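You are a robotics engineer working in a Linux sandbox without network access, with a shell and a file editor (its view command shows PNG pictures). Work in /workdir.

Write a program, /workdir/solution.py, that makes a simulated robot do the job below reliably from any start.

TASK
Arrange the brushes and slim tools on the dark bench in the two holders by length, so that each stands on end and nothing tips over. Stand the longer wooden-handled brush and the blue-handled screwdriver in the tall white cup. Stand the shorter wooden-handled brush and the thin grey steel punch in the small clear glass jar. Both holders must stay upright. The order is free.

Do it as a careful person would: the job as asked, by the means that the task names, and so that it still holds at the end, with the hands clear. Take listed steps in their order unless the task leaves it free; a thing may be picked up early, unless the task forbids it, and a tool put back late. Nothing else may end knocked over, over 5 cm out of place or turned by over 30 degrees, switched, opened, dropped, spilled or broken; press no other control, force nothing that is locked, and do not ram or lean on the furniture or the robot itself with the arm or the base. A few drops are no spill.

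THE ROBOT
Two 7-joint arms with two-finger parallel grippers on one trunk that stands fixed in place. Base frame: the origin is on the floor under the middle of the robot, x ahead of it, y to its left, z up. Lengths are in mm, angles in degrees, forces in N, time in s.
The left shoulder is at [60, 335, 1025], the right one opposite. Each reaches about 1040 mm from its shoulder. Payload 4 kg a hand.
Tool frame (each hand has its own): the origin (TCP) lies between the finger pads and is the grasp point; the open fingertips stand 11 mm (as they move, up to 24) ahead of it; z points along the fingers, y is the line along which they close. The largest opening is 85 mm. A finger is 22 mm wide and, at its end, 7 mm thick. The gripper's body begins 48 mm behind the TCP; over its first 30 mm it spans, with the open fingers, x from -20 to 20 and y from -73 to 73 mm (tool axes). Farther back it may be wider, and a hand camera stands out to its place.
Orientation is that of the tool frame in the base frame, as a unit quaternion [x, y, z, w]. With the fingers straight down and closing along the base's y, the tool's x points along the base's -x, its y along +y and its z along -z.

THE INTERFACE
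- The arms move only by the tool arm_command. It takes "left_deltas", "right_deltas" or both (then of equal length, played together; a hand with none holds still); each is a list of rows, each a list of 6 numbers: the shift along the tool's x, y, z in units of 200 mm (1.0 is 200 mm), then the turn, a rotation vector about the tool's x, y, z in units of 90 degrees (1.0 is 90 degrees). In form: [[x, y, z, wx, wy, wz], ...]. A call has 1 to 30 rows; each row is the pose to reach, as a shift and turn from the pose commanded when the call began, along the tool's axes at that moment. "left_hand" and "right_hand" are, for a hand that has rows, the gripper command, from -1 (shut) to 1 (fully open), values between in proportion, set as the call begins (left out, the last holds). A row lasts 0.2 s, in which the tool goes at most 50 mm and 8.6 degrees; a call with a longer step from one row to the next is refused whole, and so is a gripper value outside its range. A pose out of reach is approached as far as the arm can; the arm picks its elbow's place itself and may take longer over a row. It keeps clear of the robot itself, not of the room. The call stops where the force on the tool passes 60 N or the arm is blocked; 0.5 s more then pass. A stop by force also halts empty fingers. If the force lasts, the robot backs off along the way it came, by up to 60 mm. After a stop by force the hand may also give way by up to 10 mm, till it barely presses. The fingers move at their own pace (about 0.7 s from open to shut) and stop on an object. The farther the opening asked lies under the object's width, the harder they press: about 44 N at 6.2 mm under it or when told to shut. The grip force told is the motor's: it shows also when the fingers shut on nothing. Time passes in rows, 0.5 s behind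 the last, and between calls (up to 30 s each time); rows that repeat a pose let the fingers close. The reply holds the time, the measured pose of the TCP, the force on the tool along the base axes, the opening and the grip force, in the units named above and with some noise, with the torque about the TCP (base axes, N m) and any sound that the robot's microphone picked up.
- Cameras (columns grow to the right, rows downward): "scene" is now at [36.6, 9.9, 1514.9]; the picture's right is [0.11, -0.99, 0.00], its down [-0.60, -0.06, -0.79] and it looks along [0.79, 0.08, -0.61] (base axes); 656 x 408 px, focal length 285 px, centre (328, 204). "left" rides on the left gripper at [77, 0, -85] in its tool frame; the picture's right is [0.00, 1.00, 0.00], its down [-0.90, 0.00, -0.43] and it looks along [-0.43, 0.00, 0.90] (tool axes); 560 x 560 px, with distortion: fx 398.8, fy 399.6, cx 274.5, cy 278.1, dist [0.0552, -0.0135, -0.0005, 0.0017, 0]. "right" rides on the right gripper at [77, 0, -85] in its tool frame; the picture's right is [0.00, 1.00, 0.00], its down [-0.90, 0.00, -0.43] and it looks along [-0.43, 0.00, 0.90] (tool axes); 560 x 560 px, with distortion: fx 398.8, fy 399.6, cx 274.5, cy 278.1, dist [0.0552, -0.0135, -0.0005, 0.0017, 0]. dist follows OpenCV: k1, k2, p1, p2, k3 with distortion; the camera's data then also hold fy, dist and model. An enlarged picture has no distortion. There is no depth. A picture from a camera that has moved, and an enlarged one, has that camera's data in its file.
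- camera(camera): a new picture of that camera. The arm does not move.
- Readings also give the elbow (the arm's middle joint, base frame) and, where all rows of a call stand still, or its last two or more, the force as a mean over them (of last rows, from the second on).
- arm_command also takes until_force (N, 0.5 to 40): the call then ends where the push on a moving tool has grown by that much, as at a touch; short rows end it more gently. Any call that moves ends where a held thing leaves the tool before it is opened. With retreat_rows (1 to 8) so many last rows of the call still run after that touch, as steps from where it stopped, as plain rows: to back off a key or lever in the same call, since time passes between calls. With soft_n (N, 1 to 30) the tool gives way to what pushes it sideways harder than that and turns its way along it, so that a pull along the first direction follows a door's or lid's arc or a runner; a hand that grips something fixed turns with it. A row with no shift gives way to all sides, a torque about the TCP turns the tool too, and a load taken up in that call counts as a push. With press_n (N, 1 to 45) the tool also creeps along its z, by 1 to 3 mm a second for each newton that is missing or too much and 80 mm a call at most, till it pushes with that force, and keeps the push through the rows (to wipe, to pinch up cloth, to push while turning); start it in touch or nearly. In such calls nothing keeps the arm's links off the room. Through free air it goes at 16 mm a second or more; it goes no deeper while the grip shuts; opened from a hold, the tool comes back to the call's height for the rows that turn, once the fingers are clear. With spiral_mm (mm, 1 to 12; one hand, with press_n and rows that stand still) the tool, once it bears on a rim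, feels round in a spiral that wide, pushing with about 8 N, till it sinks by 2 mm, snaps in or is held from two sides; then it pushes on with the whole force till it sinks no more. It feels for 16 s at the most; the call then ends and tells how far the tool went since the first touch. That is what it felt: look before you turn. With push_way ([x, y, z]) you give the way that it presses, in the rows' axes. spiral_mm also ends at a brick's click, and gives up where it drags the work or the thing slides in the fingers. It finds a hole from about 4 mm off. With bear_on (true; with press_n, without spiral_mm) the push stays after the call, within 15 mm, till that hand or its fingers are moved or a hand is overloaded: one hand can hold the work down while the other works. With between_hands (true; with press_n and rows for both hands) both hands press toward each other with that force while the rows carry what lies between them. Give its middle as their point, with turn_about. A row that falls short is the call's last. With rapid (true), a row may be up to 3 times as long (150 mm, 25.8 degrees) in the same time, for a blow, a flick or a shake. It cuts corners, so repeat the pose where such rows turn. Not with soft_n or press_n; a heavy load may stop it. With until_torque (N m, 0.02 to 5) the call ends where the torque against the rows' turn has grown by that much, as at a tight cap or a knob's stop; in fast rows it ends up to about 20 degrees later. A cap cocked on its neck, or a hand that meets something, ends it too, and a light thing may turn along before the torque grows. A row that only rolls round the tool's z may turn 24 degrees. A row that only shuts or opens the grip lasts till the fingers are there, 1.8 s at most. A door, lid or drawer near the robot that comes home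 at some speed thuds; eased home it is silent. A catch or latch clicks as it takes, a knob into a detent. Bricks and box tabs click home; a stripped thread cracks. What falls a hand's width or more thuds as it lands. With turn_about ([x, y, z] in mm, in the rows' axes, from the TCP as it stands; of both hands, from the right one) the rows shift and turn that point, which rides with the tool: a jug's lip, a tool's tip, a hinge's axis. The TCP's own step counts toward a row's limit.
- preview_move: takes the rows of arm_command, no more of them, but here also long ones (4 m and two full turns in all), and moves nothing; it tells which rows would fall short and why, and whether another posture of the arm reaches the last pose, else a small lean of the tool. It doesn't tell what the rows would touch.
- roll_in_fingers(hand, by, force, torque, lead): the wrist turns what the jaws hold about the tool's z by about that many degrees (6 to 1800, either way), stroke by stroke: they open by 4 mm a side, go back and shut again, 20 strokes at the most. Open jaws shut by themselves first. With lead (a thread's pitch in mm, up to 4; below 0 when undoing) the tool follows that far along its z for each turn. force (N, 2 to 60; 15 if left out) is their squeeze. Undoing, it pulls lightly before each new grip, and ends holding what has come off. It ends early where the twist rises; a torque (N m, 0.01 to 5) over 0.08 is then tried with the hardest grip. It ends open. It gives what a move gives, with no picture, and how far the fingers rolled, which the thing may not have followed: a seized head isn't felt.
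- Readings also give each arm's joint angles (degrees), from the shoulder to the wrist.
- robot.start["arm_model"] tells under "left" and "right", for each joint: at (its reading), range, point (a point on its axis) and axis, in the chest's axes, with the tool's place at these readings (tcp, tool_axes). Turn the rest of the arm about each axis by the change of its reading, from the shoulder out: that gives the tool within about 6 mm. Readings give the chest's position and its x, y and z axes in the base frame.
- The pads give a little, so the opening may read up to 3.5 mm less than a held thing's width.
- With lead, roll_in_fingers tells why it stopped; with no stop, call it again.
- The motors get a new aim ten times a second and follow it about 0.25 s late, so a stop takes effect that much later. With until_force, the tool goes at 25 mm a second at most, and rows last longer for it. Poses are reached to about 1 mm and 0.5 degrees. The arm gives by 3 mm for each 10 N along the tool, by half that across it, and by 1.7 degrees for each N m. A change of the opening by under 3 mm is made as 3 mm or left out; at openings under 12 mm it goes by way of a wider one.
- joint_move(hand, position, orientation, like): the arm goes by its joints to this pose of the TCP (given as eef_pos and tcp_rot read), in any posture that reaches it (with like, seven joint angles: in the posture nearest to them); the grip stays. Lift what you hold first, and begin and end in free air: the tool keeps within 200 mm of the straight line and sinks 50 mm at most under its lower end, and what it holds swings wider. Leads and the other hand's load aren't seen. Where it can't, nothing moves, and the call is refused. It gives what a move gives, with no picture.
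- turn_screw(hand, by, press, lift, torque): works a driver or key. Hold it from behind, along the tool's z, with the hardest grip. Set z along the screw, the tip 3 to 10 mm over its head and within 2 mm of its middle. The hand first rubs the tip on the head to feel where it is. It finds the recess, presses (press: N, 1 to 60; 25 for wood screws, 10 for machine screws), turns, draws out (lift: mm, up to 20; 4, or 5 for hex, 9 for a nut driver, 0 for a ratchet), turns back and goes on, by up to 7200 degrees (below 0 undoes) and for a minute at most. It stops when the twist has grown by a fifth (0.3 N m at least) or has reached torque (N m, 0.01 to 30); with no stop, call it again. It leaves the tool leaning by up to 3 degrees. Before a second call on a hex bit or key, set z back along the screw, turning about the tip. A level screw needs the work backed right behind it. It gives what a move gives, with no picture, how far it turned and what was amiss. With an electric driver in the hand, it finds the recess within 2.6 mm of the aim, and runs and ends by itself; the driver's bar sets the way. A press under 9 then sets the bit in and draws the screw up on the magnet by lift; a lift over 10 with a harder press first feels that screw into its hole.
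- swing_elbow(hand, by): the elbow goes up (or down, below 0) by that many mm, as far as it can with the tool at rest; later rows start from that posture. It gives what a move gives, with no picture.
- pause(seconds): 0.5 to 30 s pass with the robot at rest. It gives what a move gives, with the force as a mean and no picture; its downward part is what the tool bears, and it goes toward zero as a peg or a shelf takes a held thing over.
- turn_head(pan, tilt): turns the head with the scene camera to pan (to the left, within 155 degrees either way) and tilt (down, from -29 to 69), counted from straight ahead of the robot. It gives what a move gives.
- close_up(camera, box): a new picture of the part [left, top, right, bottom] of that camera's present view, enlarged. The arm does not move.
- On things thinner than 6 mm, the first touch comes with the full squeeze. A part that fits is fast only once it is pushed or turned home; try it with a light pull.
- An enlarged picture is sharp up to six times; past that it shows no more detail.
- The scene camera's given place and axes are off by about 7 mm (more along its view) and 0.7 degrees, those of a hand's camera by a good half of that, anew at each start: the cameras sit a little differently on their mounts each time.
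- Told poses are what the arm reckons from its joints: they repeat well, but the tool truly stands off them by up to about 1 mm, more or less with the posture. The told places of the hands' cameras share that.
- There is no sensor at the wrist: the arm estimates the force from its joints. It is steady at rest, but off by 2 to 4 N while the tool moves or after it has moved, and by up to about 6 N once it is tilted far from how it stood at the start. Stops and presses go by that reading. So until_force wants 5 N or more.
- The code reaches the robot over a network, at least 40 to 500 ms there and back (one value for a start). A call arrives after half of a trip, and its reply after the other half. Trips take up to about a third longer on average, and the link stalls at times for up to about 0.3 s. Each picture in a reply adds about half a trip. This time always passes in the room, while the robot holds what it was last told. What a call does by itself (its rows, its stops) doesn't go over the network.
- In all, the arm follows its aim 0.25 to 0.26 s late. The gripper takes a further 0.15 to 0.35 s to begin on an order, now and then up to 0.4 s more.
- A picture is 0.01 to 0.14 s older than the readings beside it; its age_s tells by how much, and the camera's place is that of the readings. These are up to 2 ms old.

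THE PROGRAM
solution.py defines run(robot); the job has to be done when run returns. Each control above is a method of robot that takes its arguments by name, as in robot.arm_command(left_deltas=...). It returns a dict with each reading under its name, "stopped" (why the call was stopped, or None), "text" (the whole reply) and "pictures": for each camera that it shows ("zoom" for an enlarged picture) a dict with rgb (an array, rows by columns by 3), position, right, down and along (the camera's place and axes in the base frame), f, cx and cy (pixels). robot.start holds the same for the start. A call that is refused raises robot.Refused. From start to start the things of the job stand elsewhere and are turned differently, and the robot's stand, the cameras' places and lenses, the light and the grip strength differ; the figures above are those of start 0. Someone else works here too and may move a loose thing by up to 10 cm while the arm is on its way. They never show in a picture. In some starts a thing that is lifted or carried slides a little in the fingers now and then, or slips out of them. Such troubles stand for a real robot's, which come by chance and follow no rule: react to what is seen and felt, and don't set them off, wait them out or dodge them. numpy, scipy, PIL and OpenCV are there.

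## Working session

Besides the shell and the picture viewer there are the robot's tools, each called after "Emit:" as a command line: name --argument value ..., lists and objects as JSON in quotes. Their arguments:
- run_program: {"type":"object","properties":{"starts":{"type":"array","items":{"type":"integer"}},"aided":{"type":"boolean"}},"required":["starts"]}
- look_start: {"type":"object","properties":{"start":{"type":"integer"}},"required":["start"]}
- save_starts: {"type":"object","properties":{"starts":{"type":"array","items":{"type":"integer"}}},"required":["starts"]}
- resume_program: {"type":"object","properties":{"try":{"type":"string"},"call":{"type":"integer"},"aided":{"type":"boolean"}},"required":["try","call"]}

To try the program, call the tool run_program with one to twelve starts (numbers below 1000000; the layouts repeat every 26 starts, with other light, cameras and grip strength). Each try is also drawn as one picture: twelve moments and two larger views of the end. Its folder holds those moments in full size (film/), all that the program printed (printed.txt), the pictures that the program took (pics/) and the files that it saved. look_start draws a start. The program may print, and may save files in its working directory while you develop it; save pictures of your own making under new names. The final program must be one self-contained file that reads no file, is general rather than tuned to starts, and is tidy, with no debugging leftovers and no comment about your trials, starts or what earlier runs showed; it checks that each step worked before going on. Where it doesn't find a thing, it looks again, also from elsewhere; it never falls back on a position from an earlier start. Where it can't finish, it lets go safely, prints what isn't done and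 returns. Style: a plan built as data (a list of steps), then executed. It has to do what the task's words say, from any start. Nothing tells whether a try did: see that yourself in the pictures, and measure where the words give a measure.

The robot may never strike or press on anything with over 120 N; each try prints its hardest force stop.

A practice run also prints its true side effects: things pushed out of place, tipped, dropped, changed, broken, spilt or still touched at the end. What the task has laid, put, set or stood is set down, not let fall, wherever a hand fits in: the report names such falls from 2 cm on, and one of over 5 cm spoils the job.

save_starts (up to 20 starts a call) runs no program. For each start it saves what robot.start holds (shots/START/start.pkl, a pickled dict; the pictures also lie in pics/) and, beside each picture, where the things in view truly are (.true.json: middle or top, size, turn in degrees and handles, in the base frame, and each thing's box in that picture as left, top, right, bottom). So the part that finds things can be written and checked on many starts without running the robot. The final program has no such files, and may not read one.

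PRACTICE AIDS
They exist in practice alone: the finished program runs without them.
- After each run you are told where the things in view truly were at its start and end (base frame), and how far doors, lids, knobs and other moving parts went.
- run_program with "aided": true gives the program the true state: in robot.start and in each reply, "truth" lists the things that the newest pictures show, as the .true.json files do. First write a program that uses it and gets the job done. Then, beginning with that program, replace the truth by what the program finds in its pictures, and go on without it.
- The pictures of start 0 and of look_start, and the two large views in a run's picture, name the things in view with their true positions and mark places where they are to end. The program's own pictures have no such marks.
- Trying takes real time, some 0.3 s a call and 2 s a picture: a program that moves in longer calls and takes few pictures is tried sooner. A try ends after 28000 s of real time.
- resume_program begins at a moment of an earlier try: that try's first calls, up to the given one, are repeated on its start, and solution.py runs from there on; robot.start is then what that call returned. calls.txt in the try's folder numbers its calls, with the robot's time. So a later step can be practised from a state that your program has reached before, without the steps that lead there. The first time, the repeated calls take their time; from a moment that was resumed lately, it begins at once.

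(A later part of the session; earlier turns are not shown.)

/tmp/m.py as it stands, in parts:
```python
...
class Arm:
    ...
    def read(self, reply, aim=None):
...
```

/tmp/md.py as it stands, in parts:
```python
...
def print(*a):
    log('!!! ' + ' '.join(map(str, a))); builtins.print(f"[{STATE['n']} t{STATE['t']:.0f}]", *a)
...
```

```bash
cd /workdir && cmp solution.py dev_old/final_v24.py && echo same && wc -l solution.py && ls && ls -d */*169* 2>/dev/null
```

```text
same
1710 solution.py
dev
dev_old
pics
runs
shots
solution.py
start0
v
runs/048_start169
```

```bash
cd /workdir && d=$(find . -maxdepth 3 -type d -name '048_start169' | head -1); echo $d; ls $d; cat $d/printed.txt | head -80; sed -n 270,312p $d/calls.txt | cut -c1-260
```

```text
./runs/048_start169
calls.txt
film
film.png
pics
printed.txt
solution.py
insert 'punch' 'jar': the punch cannot be stood in the jar from this grip
insert 'long brush' 'cup': the long brush cannot be stood in the cup from this grip
lay 'long brush': the long brush did not come to rest at the expected height
lay 'long brush': the long brush did not come to rest at the expected height
lay 'long brush': the long brush slipped out of the fingers
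confirm 'cup': the long brush is not in the cup
fetch 'long brush' 'cup': the long brush slipped out of the fingers
Done: all four stand in their holders.
270 658.6 s camera
271 662.5 s arm_command
272 664.4 s arm_command
273 664.7 s camera
274 668.4 s arm_command
275 670.1 s arm_command
276 672.1 s arm_command
277 674.0 s arm_command
278 676.0 s arm_command
279 676.3 s camera
280 678.5 s joint_move
281 681.3 s joint_move
282 684.1 s joint_move
283 684.4 s camera
284 690.1 s joint_move
285 693.8 s joint_move
286 697.3 s joint_move
287 697.5 s camera
288 700.0 s arm_command
289 700.3 s camera
290 706.0 s arm_command
291 706.3 s camera
292 711.4 s arm_command
293 713.0 s arm_command
294 716.5 s arm_command
295 718.3 s arm_command
296 721.0 s arm_command
297 723.9 s joint_move
298 725.8 s joint_move
299 728.6 s joint_move
300 731.4 s joint_move
301 734.1 s joint_move
302 736.8 s joint_move
303 740.0 s joint_move
304 743.0 s joint_move
305 745.2 s joint_move
306 745.5 s camera
307 755.0 s joint_move
308 758.0 s joint_move
309 760.3 s joint_move
310 763.4 s joint_move
311 766.2 s joint_move
312 768.6 s joint_move
```

```bash
cd /workdir && cat > solution.py <<'EOF'
import numpy as np
def run(robot):
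    s = robot.start
    for k in ('t','left_eef_pos','left_tcp_rot','left_width','left_wrist_force','right_eef_pos','right_tcp_rot','right_width','stopped'):
        print(k, s.get(k))
    print(s.get('text','')[:600])
    for c in ('scene','left'):
        r = robot.camera(camera=c)
        for t in r.get('truth') or []:
            print(c, {k: t[k] for k in t if k not in ('box',)})
EOF
ls runs/048_start169/pics | sed -n '660,740p' | grep png | tr '\n' ' '
```

```text
(no output)
```

Emit:
resume_program --try "048_start169" --call 296 --aided true

```text
start 169: the program ran to its end; ended at 722 s after 2 calls; force stops 0; side effects: none; picture: runs/049_start169/film.png
truly, at the start (base frame, mm): paste brush middle [556.0, 8.0, 872.0], turned -152.0 degrees; catch jar middle [923.0, -70.0, 905.0], turned -20.0 degrees; pin punch middle [943.0, 46.0, 865.0], turned 20.0 degrees; brass brush middle [706.0, -510.0, 875.0], turned 68.0 degrees; condensate cup middle [917.0, -177.0, 935.0], turned -16.0 degrees; screwdriver middle [749.0, -284.0, 872.0], turned 85.0 degrees
truly, at the end (base frame, mm): paste brush middle [940.0, -66.0, 928.0], turned -16.0 degrees; catch jar middle [923.0, -70.0, 905.0], turned -20.0 degrees; pin punch middle [916.0, -76.0, 928.0], turned 3.0 degrees; brass brush middle [684.0, -541.0, 875.0], turned 72.0 degrees; condensate cup middle [918.0, -177.0, 935.0], turned -16.0 degrees; screwdriver middle [940.0, -169.0, 954.0], turned 172.0 degrees
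truly, parts that move: blue cabinet door turns from 0 (shut) to 100 (open) degrees: 0 at the start, 0 to 0 on the way, 0 at the end
_eef_pos: [886.1, -100.8, 1037.2]
left_tcp_rot: [0.264, 0.68, -0.297, 0.617]
left_wrist_force: [1.2, -0.6, -1.2]
left_moment: [-0.13, -0.01, 0.11]
left_width: 38.4
left_gripper_force: 0.1
left_joint angles: [21.2, 63.3, 7.2, 56.7, 48.8, -40.5, 129.1]
left_elbow: [413.0, 199.0, 1213.0]
right_eef_pos: [91.8, -688.7, 1177.5]
right_tcp_rot: [0.738, -0.674, 0.001, 0.002]
right_wrist_force: [-0.2, 1.1, -0.2]
right_moment: [-0.16, -0.29, -0.1]
right_width: 84.8
right_gripper_force: 0.0
right_joint angles: [-81.4, 6.4, 4.3, 75.5, -0.4, 97.9, 0.8]
right_elbow: [61.8, -378.0, 1443.2]
left j
scene {'name': 'paste brush', 'centre': [940.0, -66.0, 928.0], 'size': [130.0, 16.0, 24.0], 'yaw': -16.0, 'tilt': 78, 'foot_top_z': [861.0, 994.0]}
scene {'name': 'catch jar', 'centre': [923.0, -70.0, 905.0], 'size': [54.0, 54.0, 90.0], 'yaw': -20.0, 'tilt': 0, 'foot_top_z': [860.0, 950.0]}
scene {'name': 'pin punch', 'centre': [916.0, -76.0, 928.0], 'size': [140.0, 12.0, 10.0], 'yaw': 3.0, 'tilt': 113, 'foot_top_z': [862.0, 995.0]}
scene {'name': 'brass brush', 'centre': [684.0, -541.0, 875.0], 'size': [200.0, 22.0, 30.0], 'yaw': 72.0, 'tilt': 0, 'foot_top_z': [860.0, 890.0]}
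scene {'name': 'condensate cup', 'centre': [918.0, -177.0, 935.0], 'size': [90.0, 88.0, 150.0], 'yaw': -16.0, 'tilt': 0, 'foot_top_z': [860.0, 1010.0]}
scene {'name': 'screwdriver', 'centre': [940.0, -169.0, 954.0], 'size': [180.0, 28.0, 24.0], 'yaw': 172.0, 'tilt': 85, 'foot_top_z': [863.0, 1045.0]}
scene {'name': 'frost tester', 'centre': [920.0, 203.0, 869.0], 'size': [30.0, 150.0, 18.0], 'yaw': 0.0, 'tilt': 0, 'foot_top_z': [860.0, 878.0]}
left {'name': 'paste brush', 'centre': [940.0, -66.0, 928.0], 'size': [130.0, 16.0, 24.0], 'yaw': -16.0, 'tilt': 78, 'foot_top_z': [861.0, 994.0]}
left {'name': 'catch jar', 'centre': [923.0, -70.0, 905.0], 'size': [54.0, 54.0, 90.0], 'yaw': -20.0, 'tilt': 0, 'foot_top_z': [860.0, 950.0]}
left {'name': 'pin punch', 'centre': [916.0, -76.0, 928.0], 'size': [140.0, 12.0, 10.0], 'yaw': 3.0, 'tilt': 113, 'foot_top_z': [862.0, 995.0]}
left {'name': 'brass brush', 'centre': [684.0, -541.0, 875.0], 'size': [200.0, 22.0, 30.0], 'yaw': 72.0, 'tilt': 0, 'foot_top_z': [860.0, 890.0]}
left {'name': 'condensate cup', 'centre': [918.0, -177.0, 935.0], 'size': [90.0, 88.0, 150.0], 'yaw': -16.0, 'tilt': 0, 'foot_top_z': [860.0, 1010.0]}
left {'name': 'screwdriver', 'centre': [940.0, -169.0, 954.0], 'size': [180.0, 28.0, 24.0], 'yaw': 172.0, 'tilt': 85, 'foot_top_z': [863.0, 1045.0]}
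```

```bash
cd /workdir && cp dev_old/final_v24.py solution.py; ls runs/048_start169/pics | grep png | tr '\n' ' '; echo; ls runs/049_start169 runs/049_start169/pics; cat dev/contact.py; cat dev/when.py
```

```text
000_left.png 000_right.png 000_scene.png 011_scene.png 012_zoom.png 013_zoom.png 014_zoom.png 015_zoom.png 016_zoom.png 017_zoom.png 023_right.png 027_right.png 038_left.png 042_left.png 050_left.png 054_left.png 064_left.png 067_left.png 069_left.png 072_left.png 089_right.png 093_right.png 096_right.png 104_right.png 107_right.png 114_right.png 131_right.png 133_right.png 137_right.png 144_right.png 147_right.png 153_right.png 155_right.png 157_right.png 169_right.png 179_left.png 186_right.png 189_right.png 193_right.png 199_right.png 222_right.png 224_right.png 232_left.png 239_right.png 242_right.png 246_right.png 252_right.png 259_right.png 265_right.png 267_right.png 270_right.png 282_right.png 286_right.png 289_right.png 293_right.png 299_right.png 310_right.png 319_left.png 323_left.png 329_left.png 333_left.png 337_left.png 340_left.png 342_left.png 358_right.png 367_left.png 370_left.png 378_right.png 381_right.png 384_right.png 388_right.png 391_right.png 403_right.png 406_right.png 414_left.png 423_right.png 426_right.png 432_right.png 437_right.png 443_right.png 445_right.png 447_right.png 458_right.png 460_right.png 463_right.png 470_left.png 
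runs/049_start169:
calls.txt
film
film.png
pics
printed.txt
solution.py

runs/049_start169/pics:
348_scene.json
348_scene.png
349_left.json
349_left.png
"""Contact sheet of the hand pictures of a try: contact.py FOLDER first last"""
import sys,glob,cv2,numpy as np,os
d=sys.argv[1]; a,b=int(sys.argv[2]),int(sys.argv[3]); t=[]
for p in sorted(glob.glob(f'/workdir/runs/{d}/pics/*.png')):
    n=os.path.basename(p)[:-4]
    if a<=int(n[:3])<=b and ('left' in n or 'right' in n):
        im=cv2.resize(cv2.imread(p),(220,220),interpolation=cv2.INTER_AREA); cv2.putText(im,n,(5,18),0,0.55,(255,255,255),2); t.append(im)
while len(t)%9: t.append(t[0]*0)
cv2.imwrite('/workdir/v/a.png',np.vstack([np.hstack(t[i:i+9]) for i in range(0,len(t),9)]))
"""When did the cup move?  when.py FOLDER oldx oldy newx newy"""
import sys; sys.path[:0]=['/tmp','/workdir/dev']
from t_far import *
import os
d=sys.argv[1]; old,new=np.array(sys.argv[2:6],float).reshape(2,2)
calls=[l.split() for l in open(f'/workdir/runs/{d}/calls.txt') if 'camera' in l or 'close_up' in l]
files=[f for f in sorted(glob.glob(f'/workdir/runs/{d}/pics/*.png')) if not os.path.basename(f).startswith('000')]
hits=0
for c,f in zip(calls,files):
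    n=os.path.basename(f)[:-4]
    if not ('left' in n or 'right' in n): continue
    p=pic(f); v=View(p); tool=camera_pose(p)@np.linalg.inv(CAMERA_IN_TOOL)
    q=[match_holder(v,CUP,grid(x,8,2))[0] for x in (old,new)]
    print('call',c[0],c[1],n,'tcp',tool[:3,3].round(),'old/new',np.round(q,2)); hits+=q[1]>.4
    if hits==2: break
```

View /workdir/runs/049_start169/film.png

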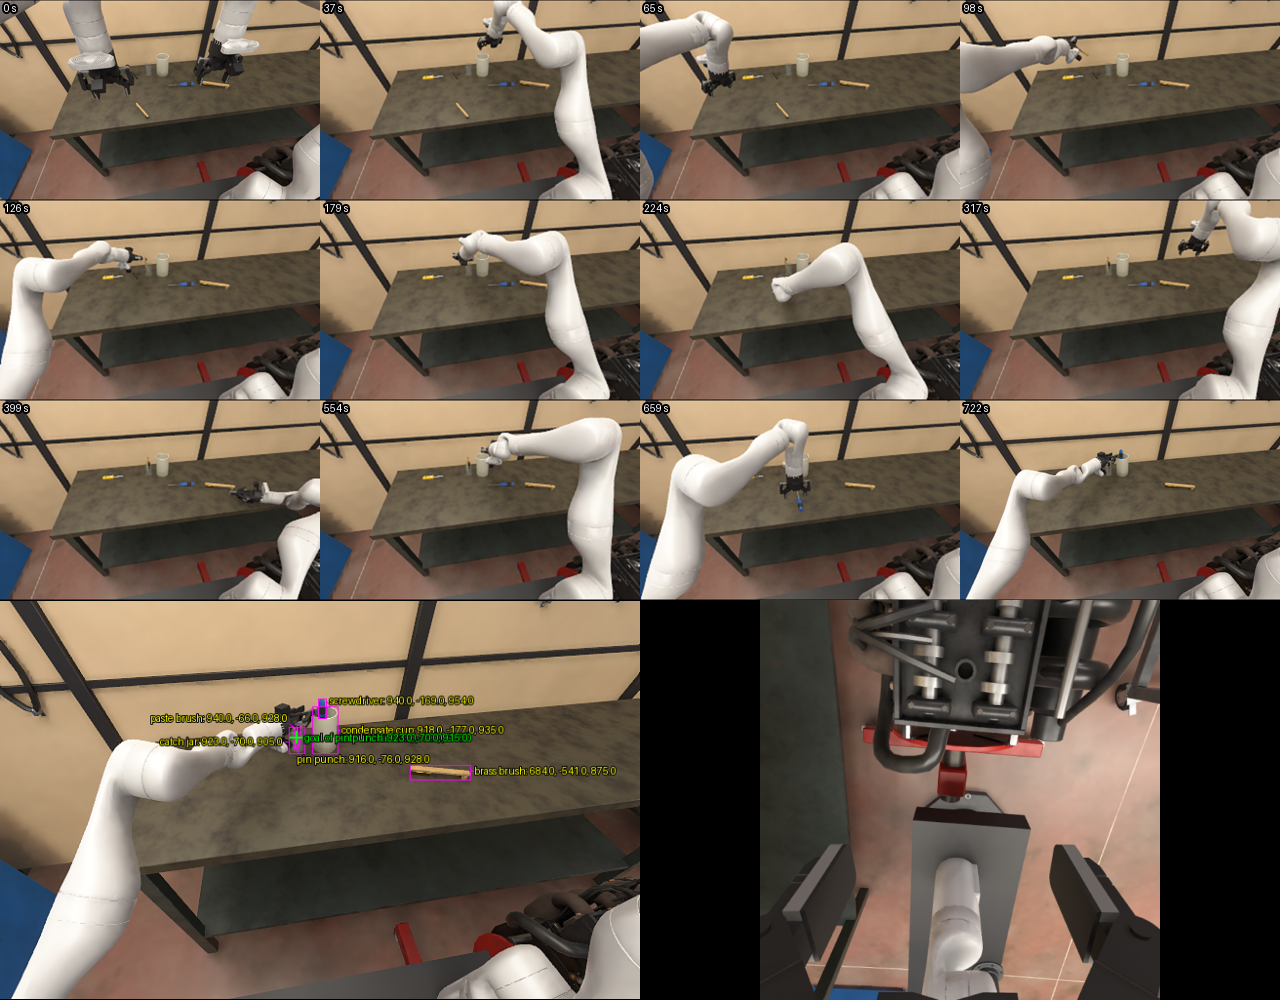

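View /workdir/runs/048_start169/film.png

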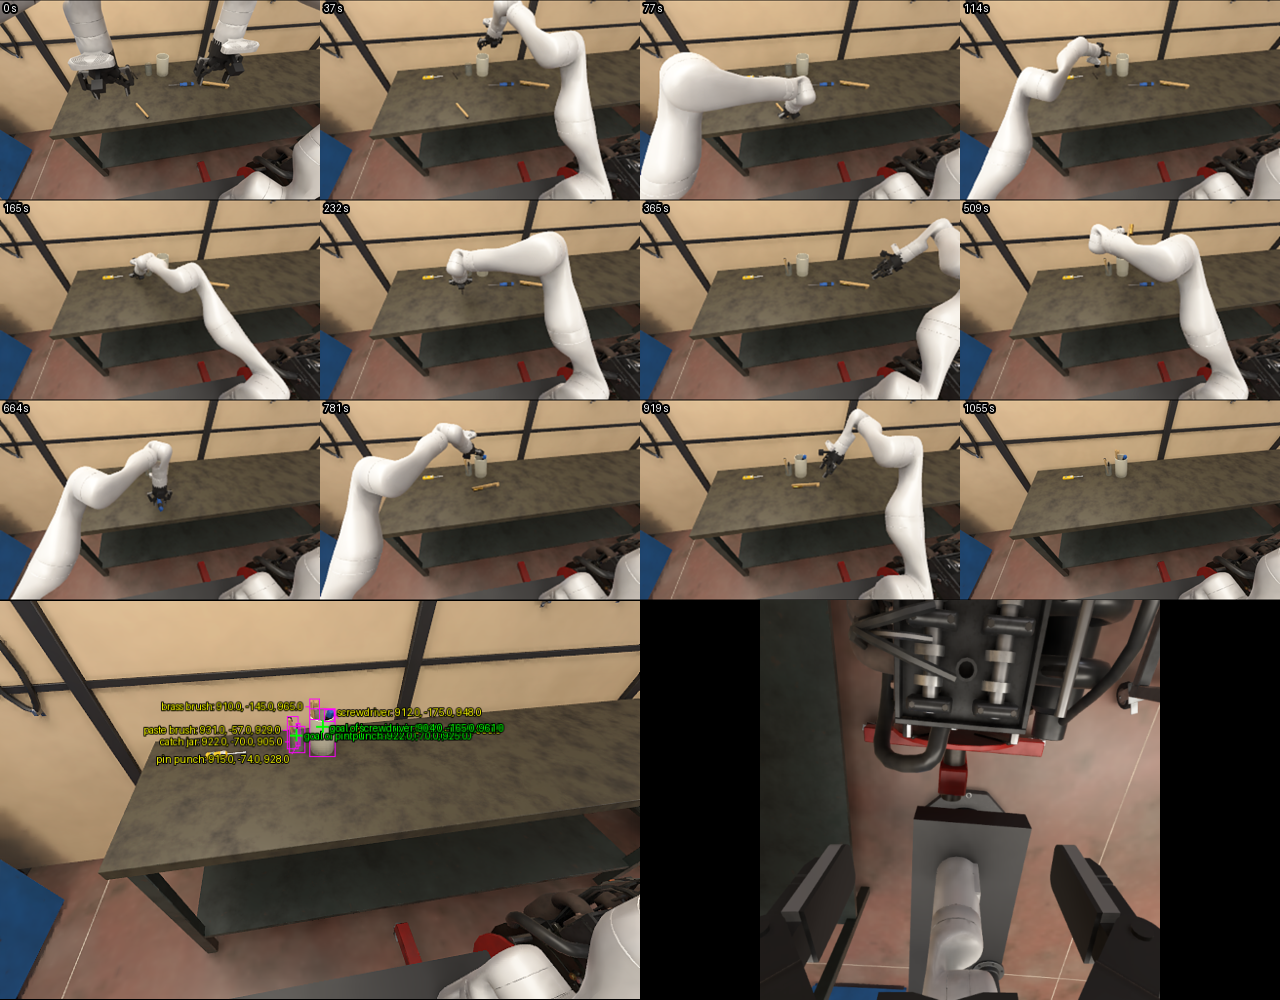

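```bash
cd /workdir && cmp solution.py dev_old/final_v24.py && echo same && python3 - <<'EOF'
import cv2,numpy as np
names=['299_right','310_right','329_left','333_left','337_left','340_left','342_left','358_right','367_left']
t=[]
for n in names:
    im=cv2.resize(cv2.imread(f'runs/048_start169/pics/{n}.png'),(480,480),interpolation=cv2.INTER_AREA); cv2.putText(im,n,(5,22),0,0.7,(255,255,255),2); t.append(im)
cv2.imwrite('v/a169.png',np.vstack([np.hstack(t[i:i+3]) for i in range(0,9,3)]))
EOF
ls runs/048_start169/film
```

```text
same
00_0s.png
01_37s.png
02_77s.png
03_114s.png
04_165s.png
05_232s.png
06_365s.png
07_509s.png
08_664s.png
09_781s.png
10_919s.png
11_1055s.png
```

View /workdir/v/a169.png

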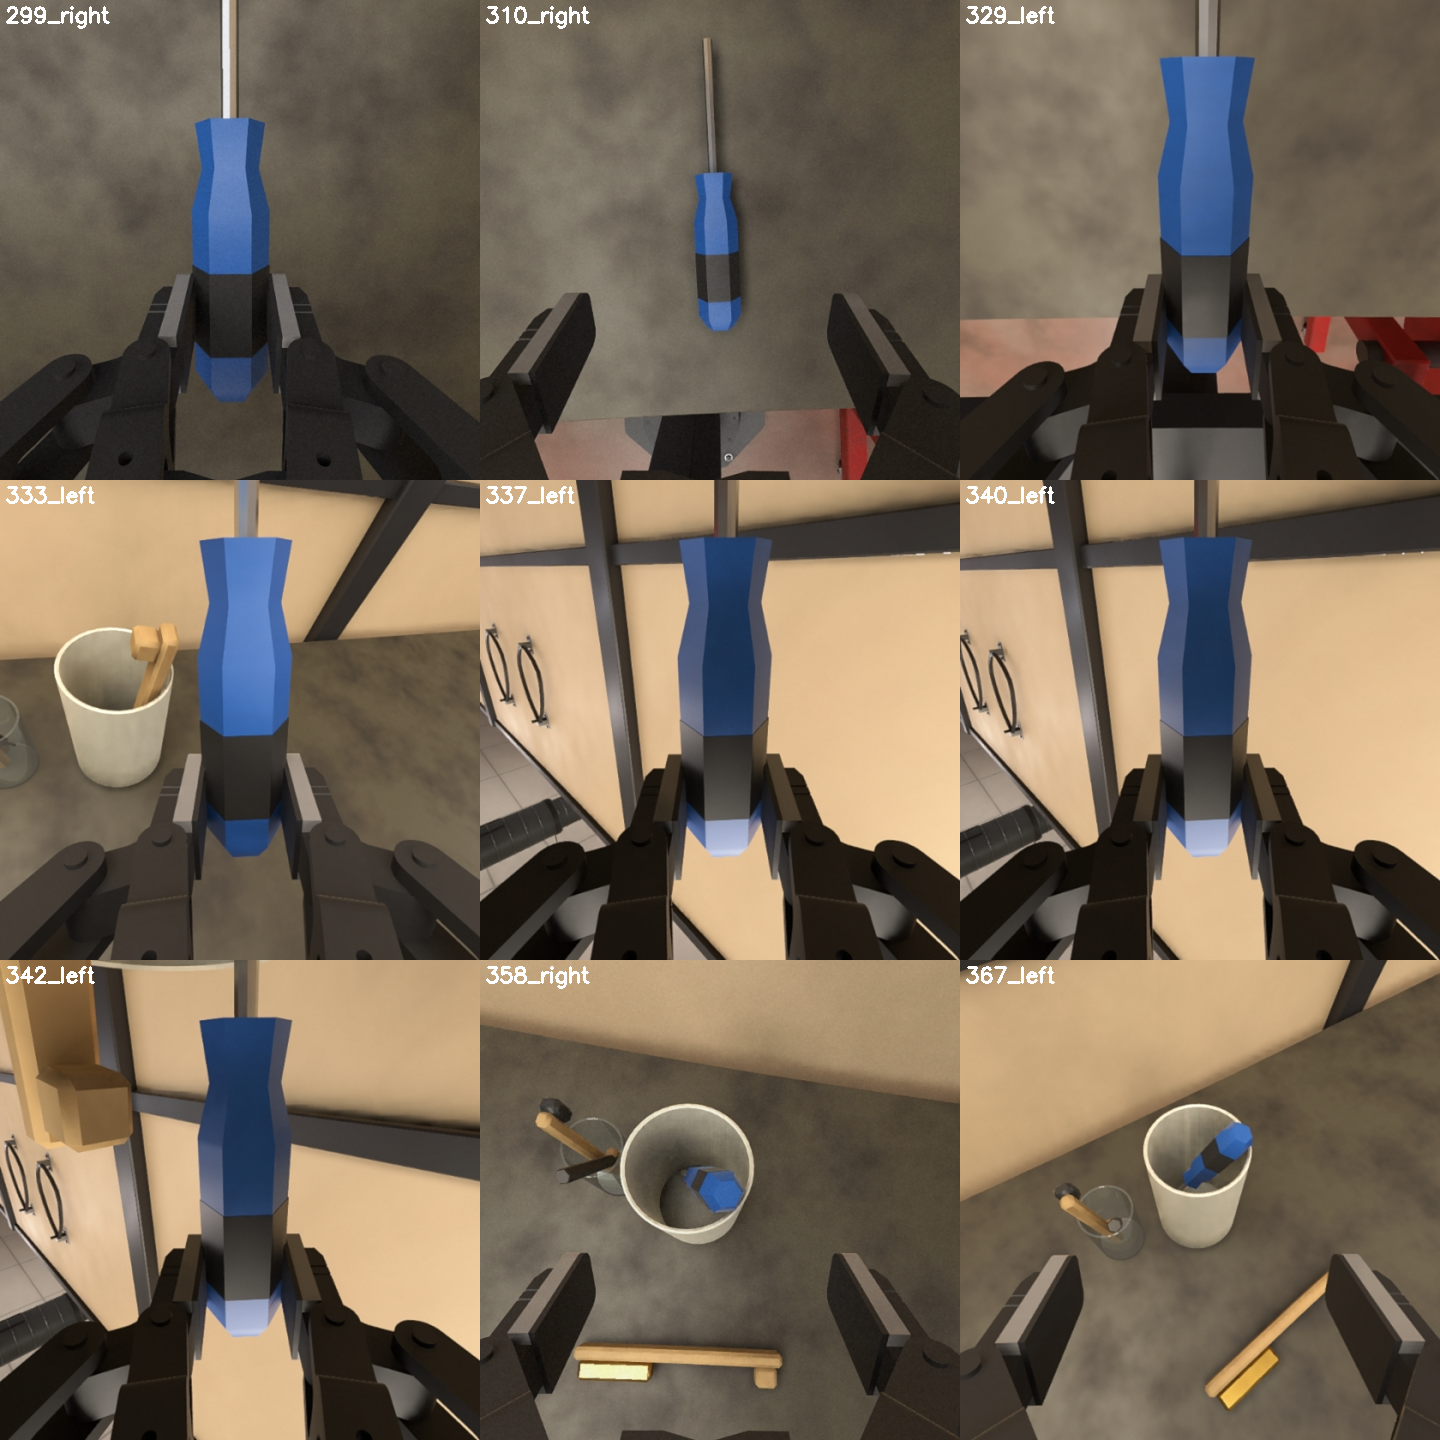

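```bash
cd /workdir && cmp solution.py runs/048_start169/solution.py && echo "identical to the tested file" && python3 -c "
import ast;s=open('solution.py').read();t=ast.parse(s)
print('defines run:',any(isinstance(n,ast.FunctionDef) and n.name=='run' for n in t.body))"; grep -nE '^(import|from) ' solution.py; echo '--- file access / aids / leftovers:'; grep -nE '\bopen\(|imread|imwrite|pickle|np\.load|np\.save|truth|TODO|DEBUG|debug|time\.sleep' solution.py; echo '--- prints:'; grep -n 'print(' solution.py; echo '--- last 12 tries:'; for d in runs/048_*; do echo "$d: slips $(grep -c 'slipped' $d/printed.txt) | $(tail -1 $d/printed.txt)"; done; grep -h 'slipped' runs/048_*/printed.txt; echo '--- other messages:'; grep -v -e slipped -e '^Done' runs/048_*/printed.txt
```

```text
identical to the tested file
defines run: True
7:import itertools
8:from collections import Counter
9:from copy import copy
10:from dataclasses import dataclass, field, replace
12:import cv2
13:import numpy as np
14:from scipy.spatial import ConvexHull
15:from scipy.spatial.transform import Rotation
--- file access / aids / leftovers:
--- prints:
1503:                print(f"{step}: {trouble}")
1700:        print("Not done: " + "; ".join(open_points) if open_points else "Done: all four stand in their holders.")
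1709:        print(trouble)
--- last 12 tries:
runs/048_start156: slips 0 | Done: all four stand in their holders.
runs/048_start158: slips 1 | Done: all four stand in their holders.
runs/048_start160: slips 1 | Done: all four stand in their holders.
runs/048_start163: slips 0 | Done: all four stand in their holders.
runs/048_start164: slips 0 | Done: all four stand in their holders.
runs/048_start168: slips 0 | Done: all four stand in their holders.
runs/048_start169: slips 2 | Done: all four stand in their holders.
runs/048_start170: slips 0 | Done: all four stand in their holders.
runs/048_start173: slips 0 | Done: all four stand in their holders.
runs/048_start177: slips 2 | Done: all four stand in their holders.
runs/048_start180: slips 0 | Done: all four stand in their holders.
runs/048_start181: slips 0 | Done: all four stand in their holders.
insert 'long brush' 'cup': the long brush slipped out of the fingers
fetch 'long brush' 'cup': the long brush slipped out of the fingers
lay 'long brush': the long brush slipped out of the fingers
fetch 'long brush' 'cup': the long brush slipped out of the fingers
fetch 'short brush' 'jar': the short brush slipped out of the fingers
insert 'long brush' 'cup': the long brush slipped out of the fingers
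--- other messages:
runs/048_start169/printed.txt:insert 'punch' 'jar': the punch cannot be stood in the jar from this grip
runs/048_start169/printed.txt:insert 'long brush' 'cup': the long brush cannot be stood in the cup from this grip
runs/048_start169/printed.txt:lay 'long brush': the long brush did not come to rest at the expected height
runs/048_start169/printed.txt:lay 'long brush': the long brush did not come to rest at the expected height
runs/048_start169/printed.txt:confirm 'cup': the long brush is not in the cup
```

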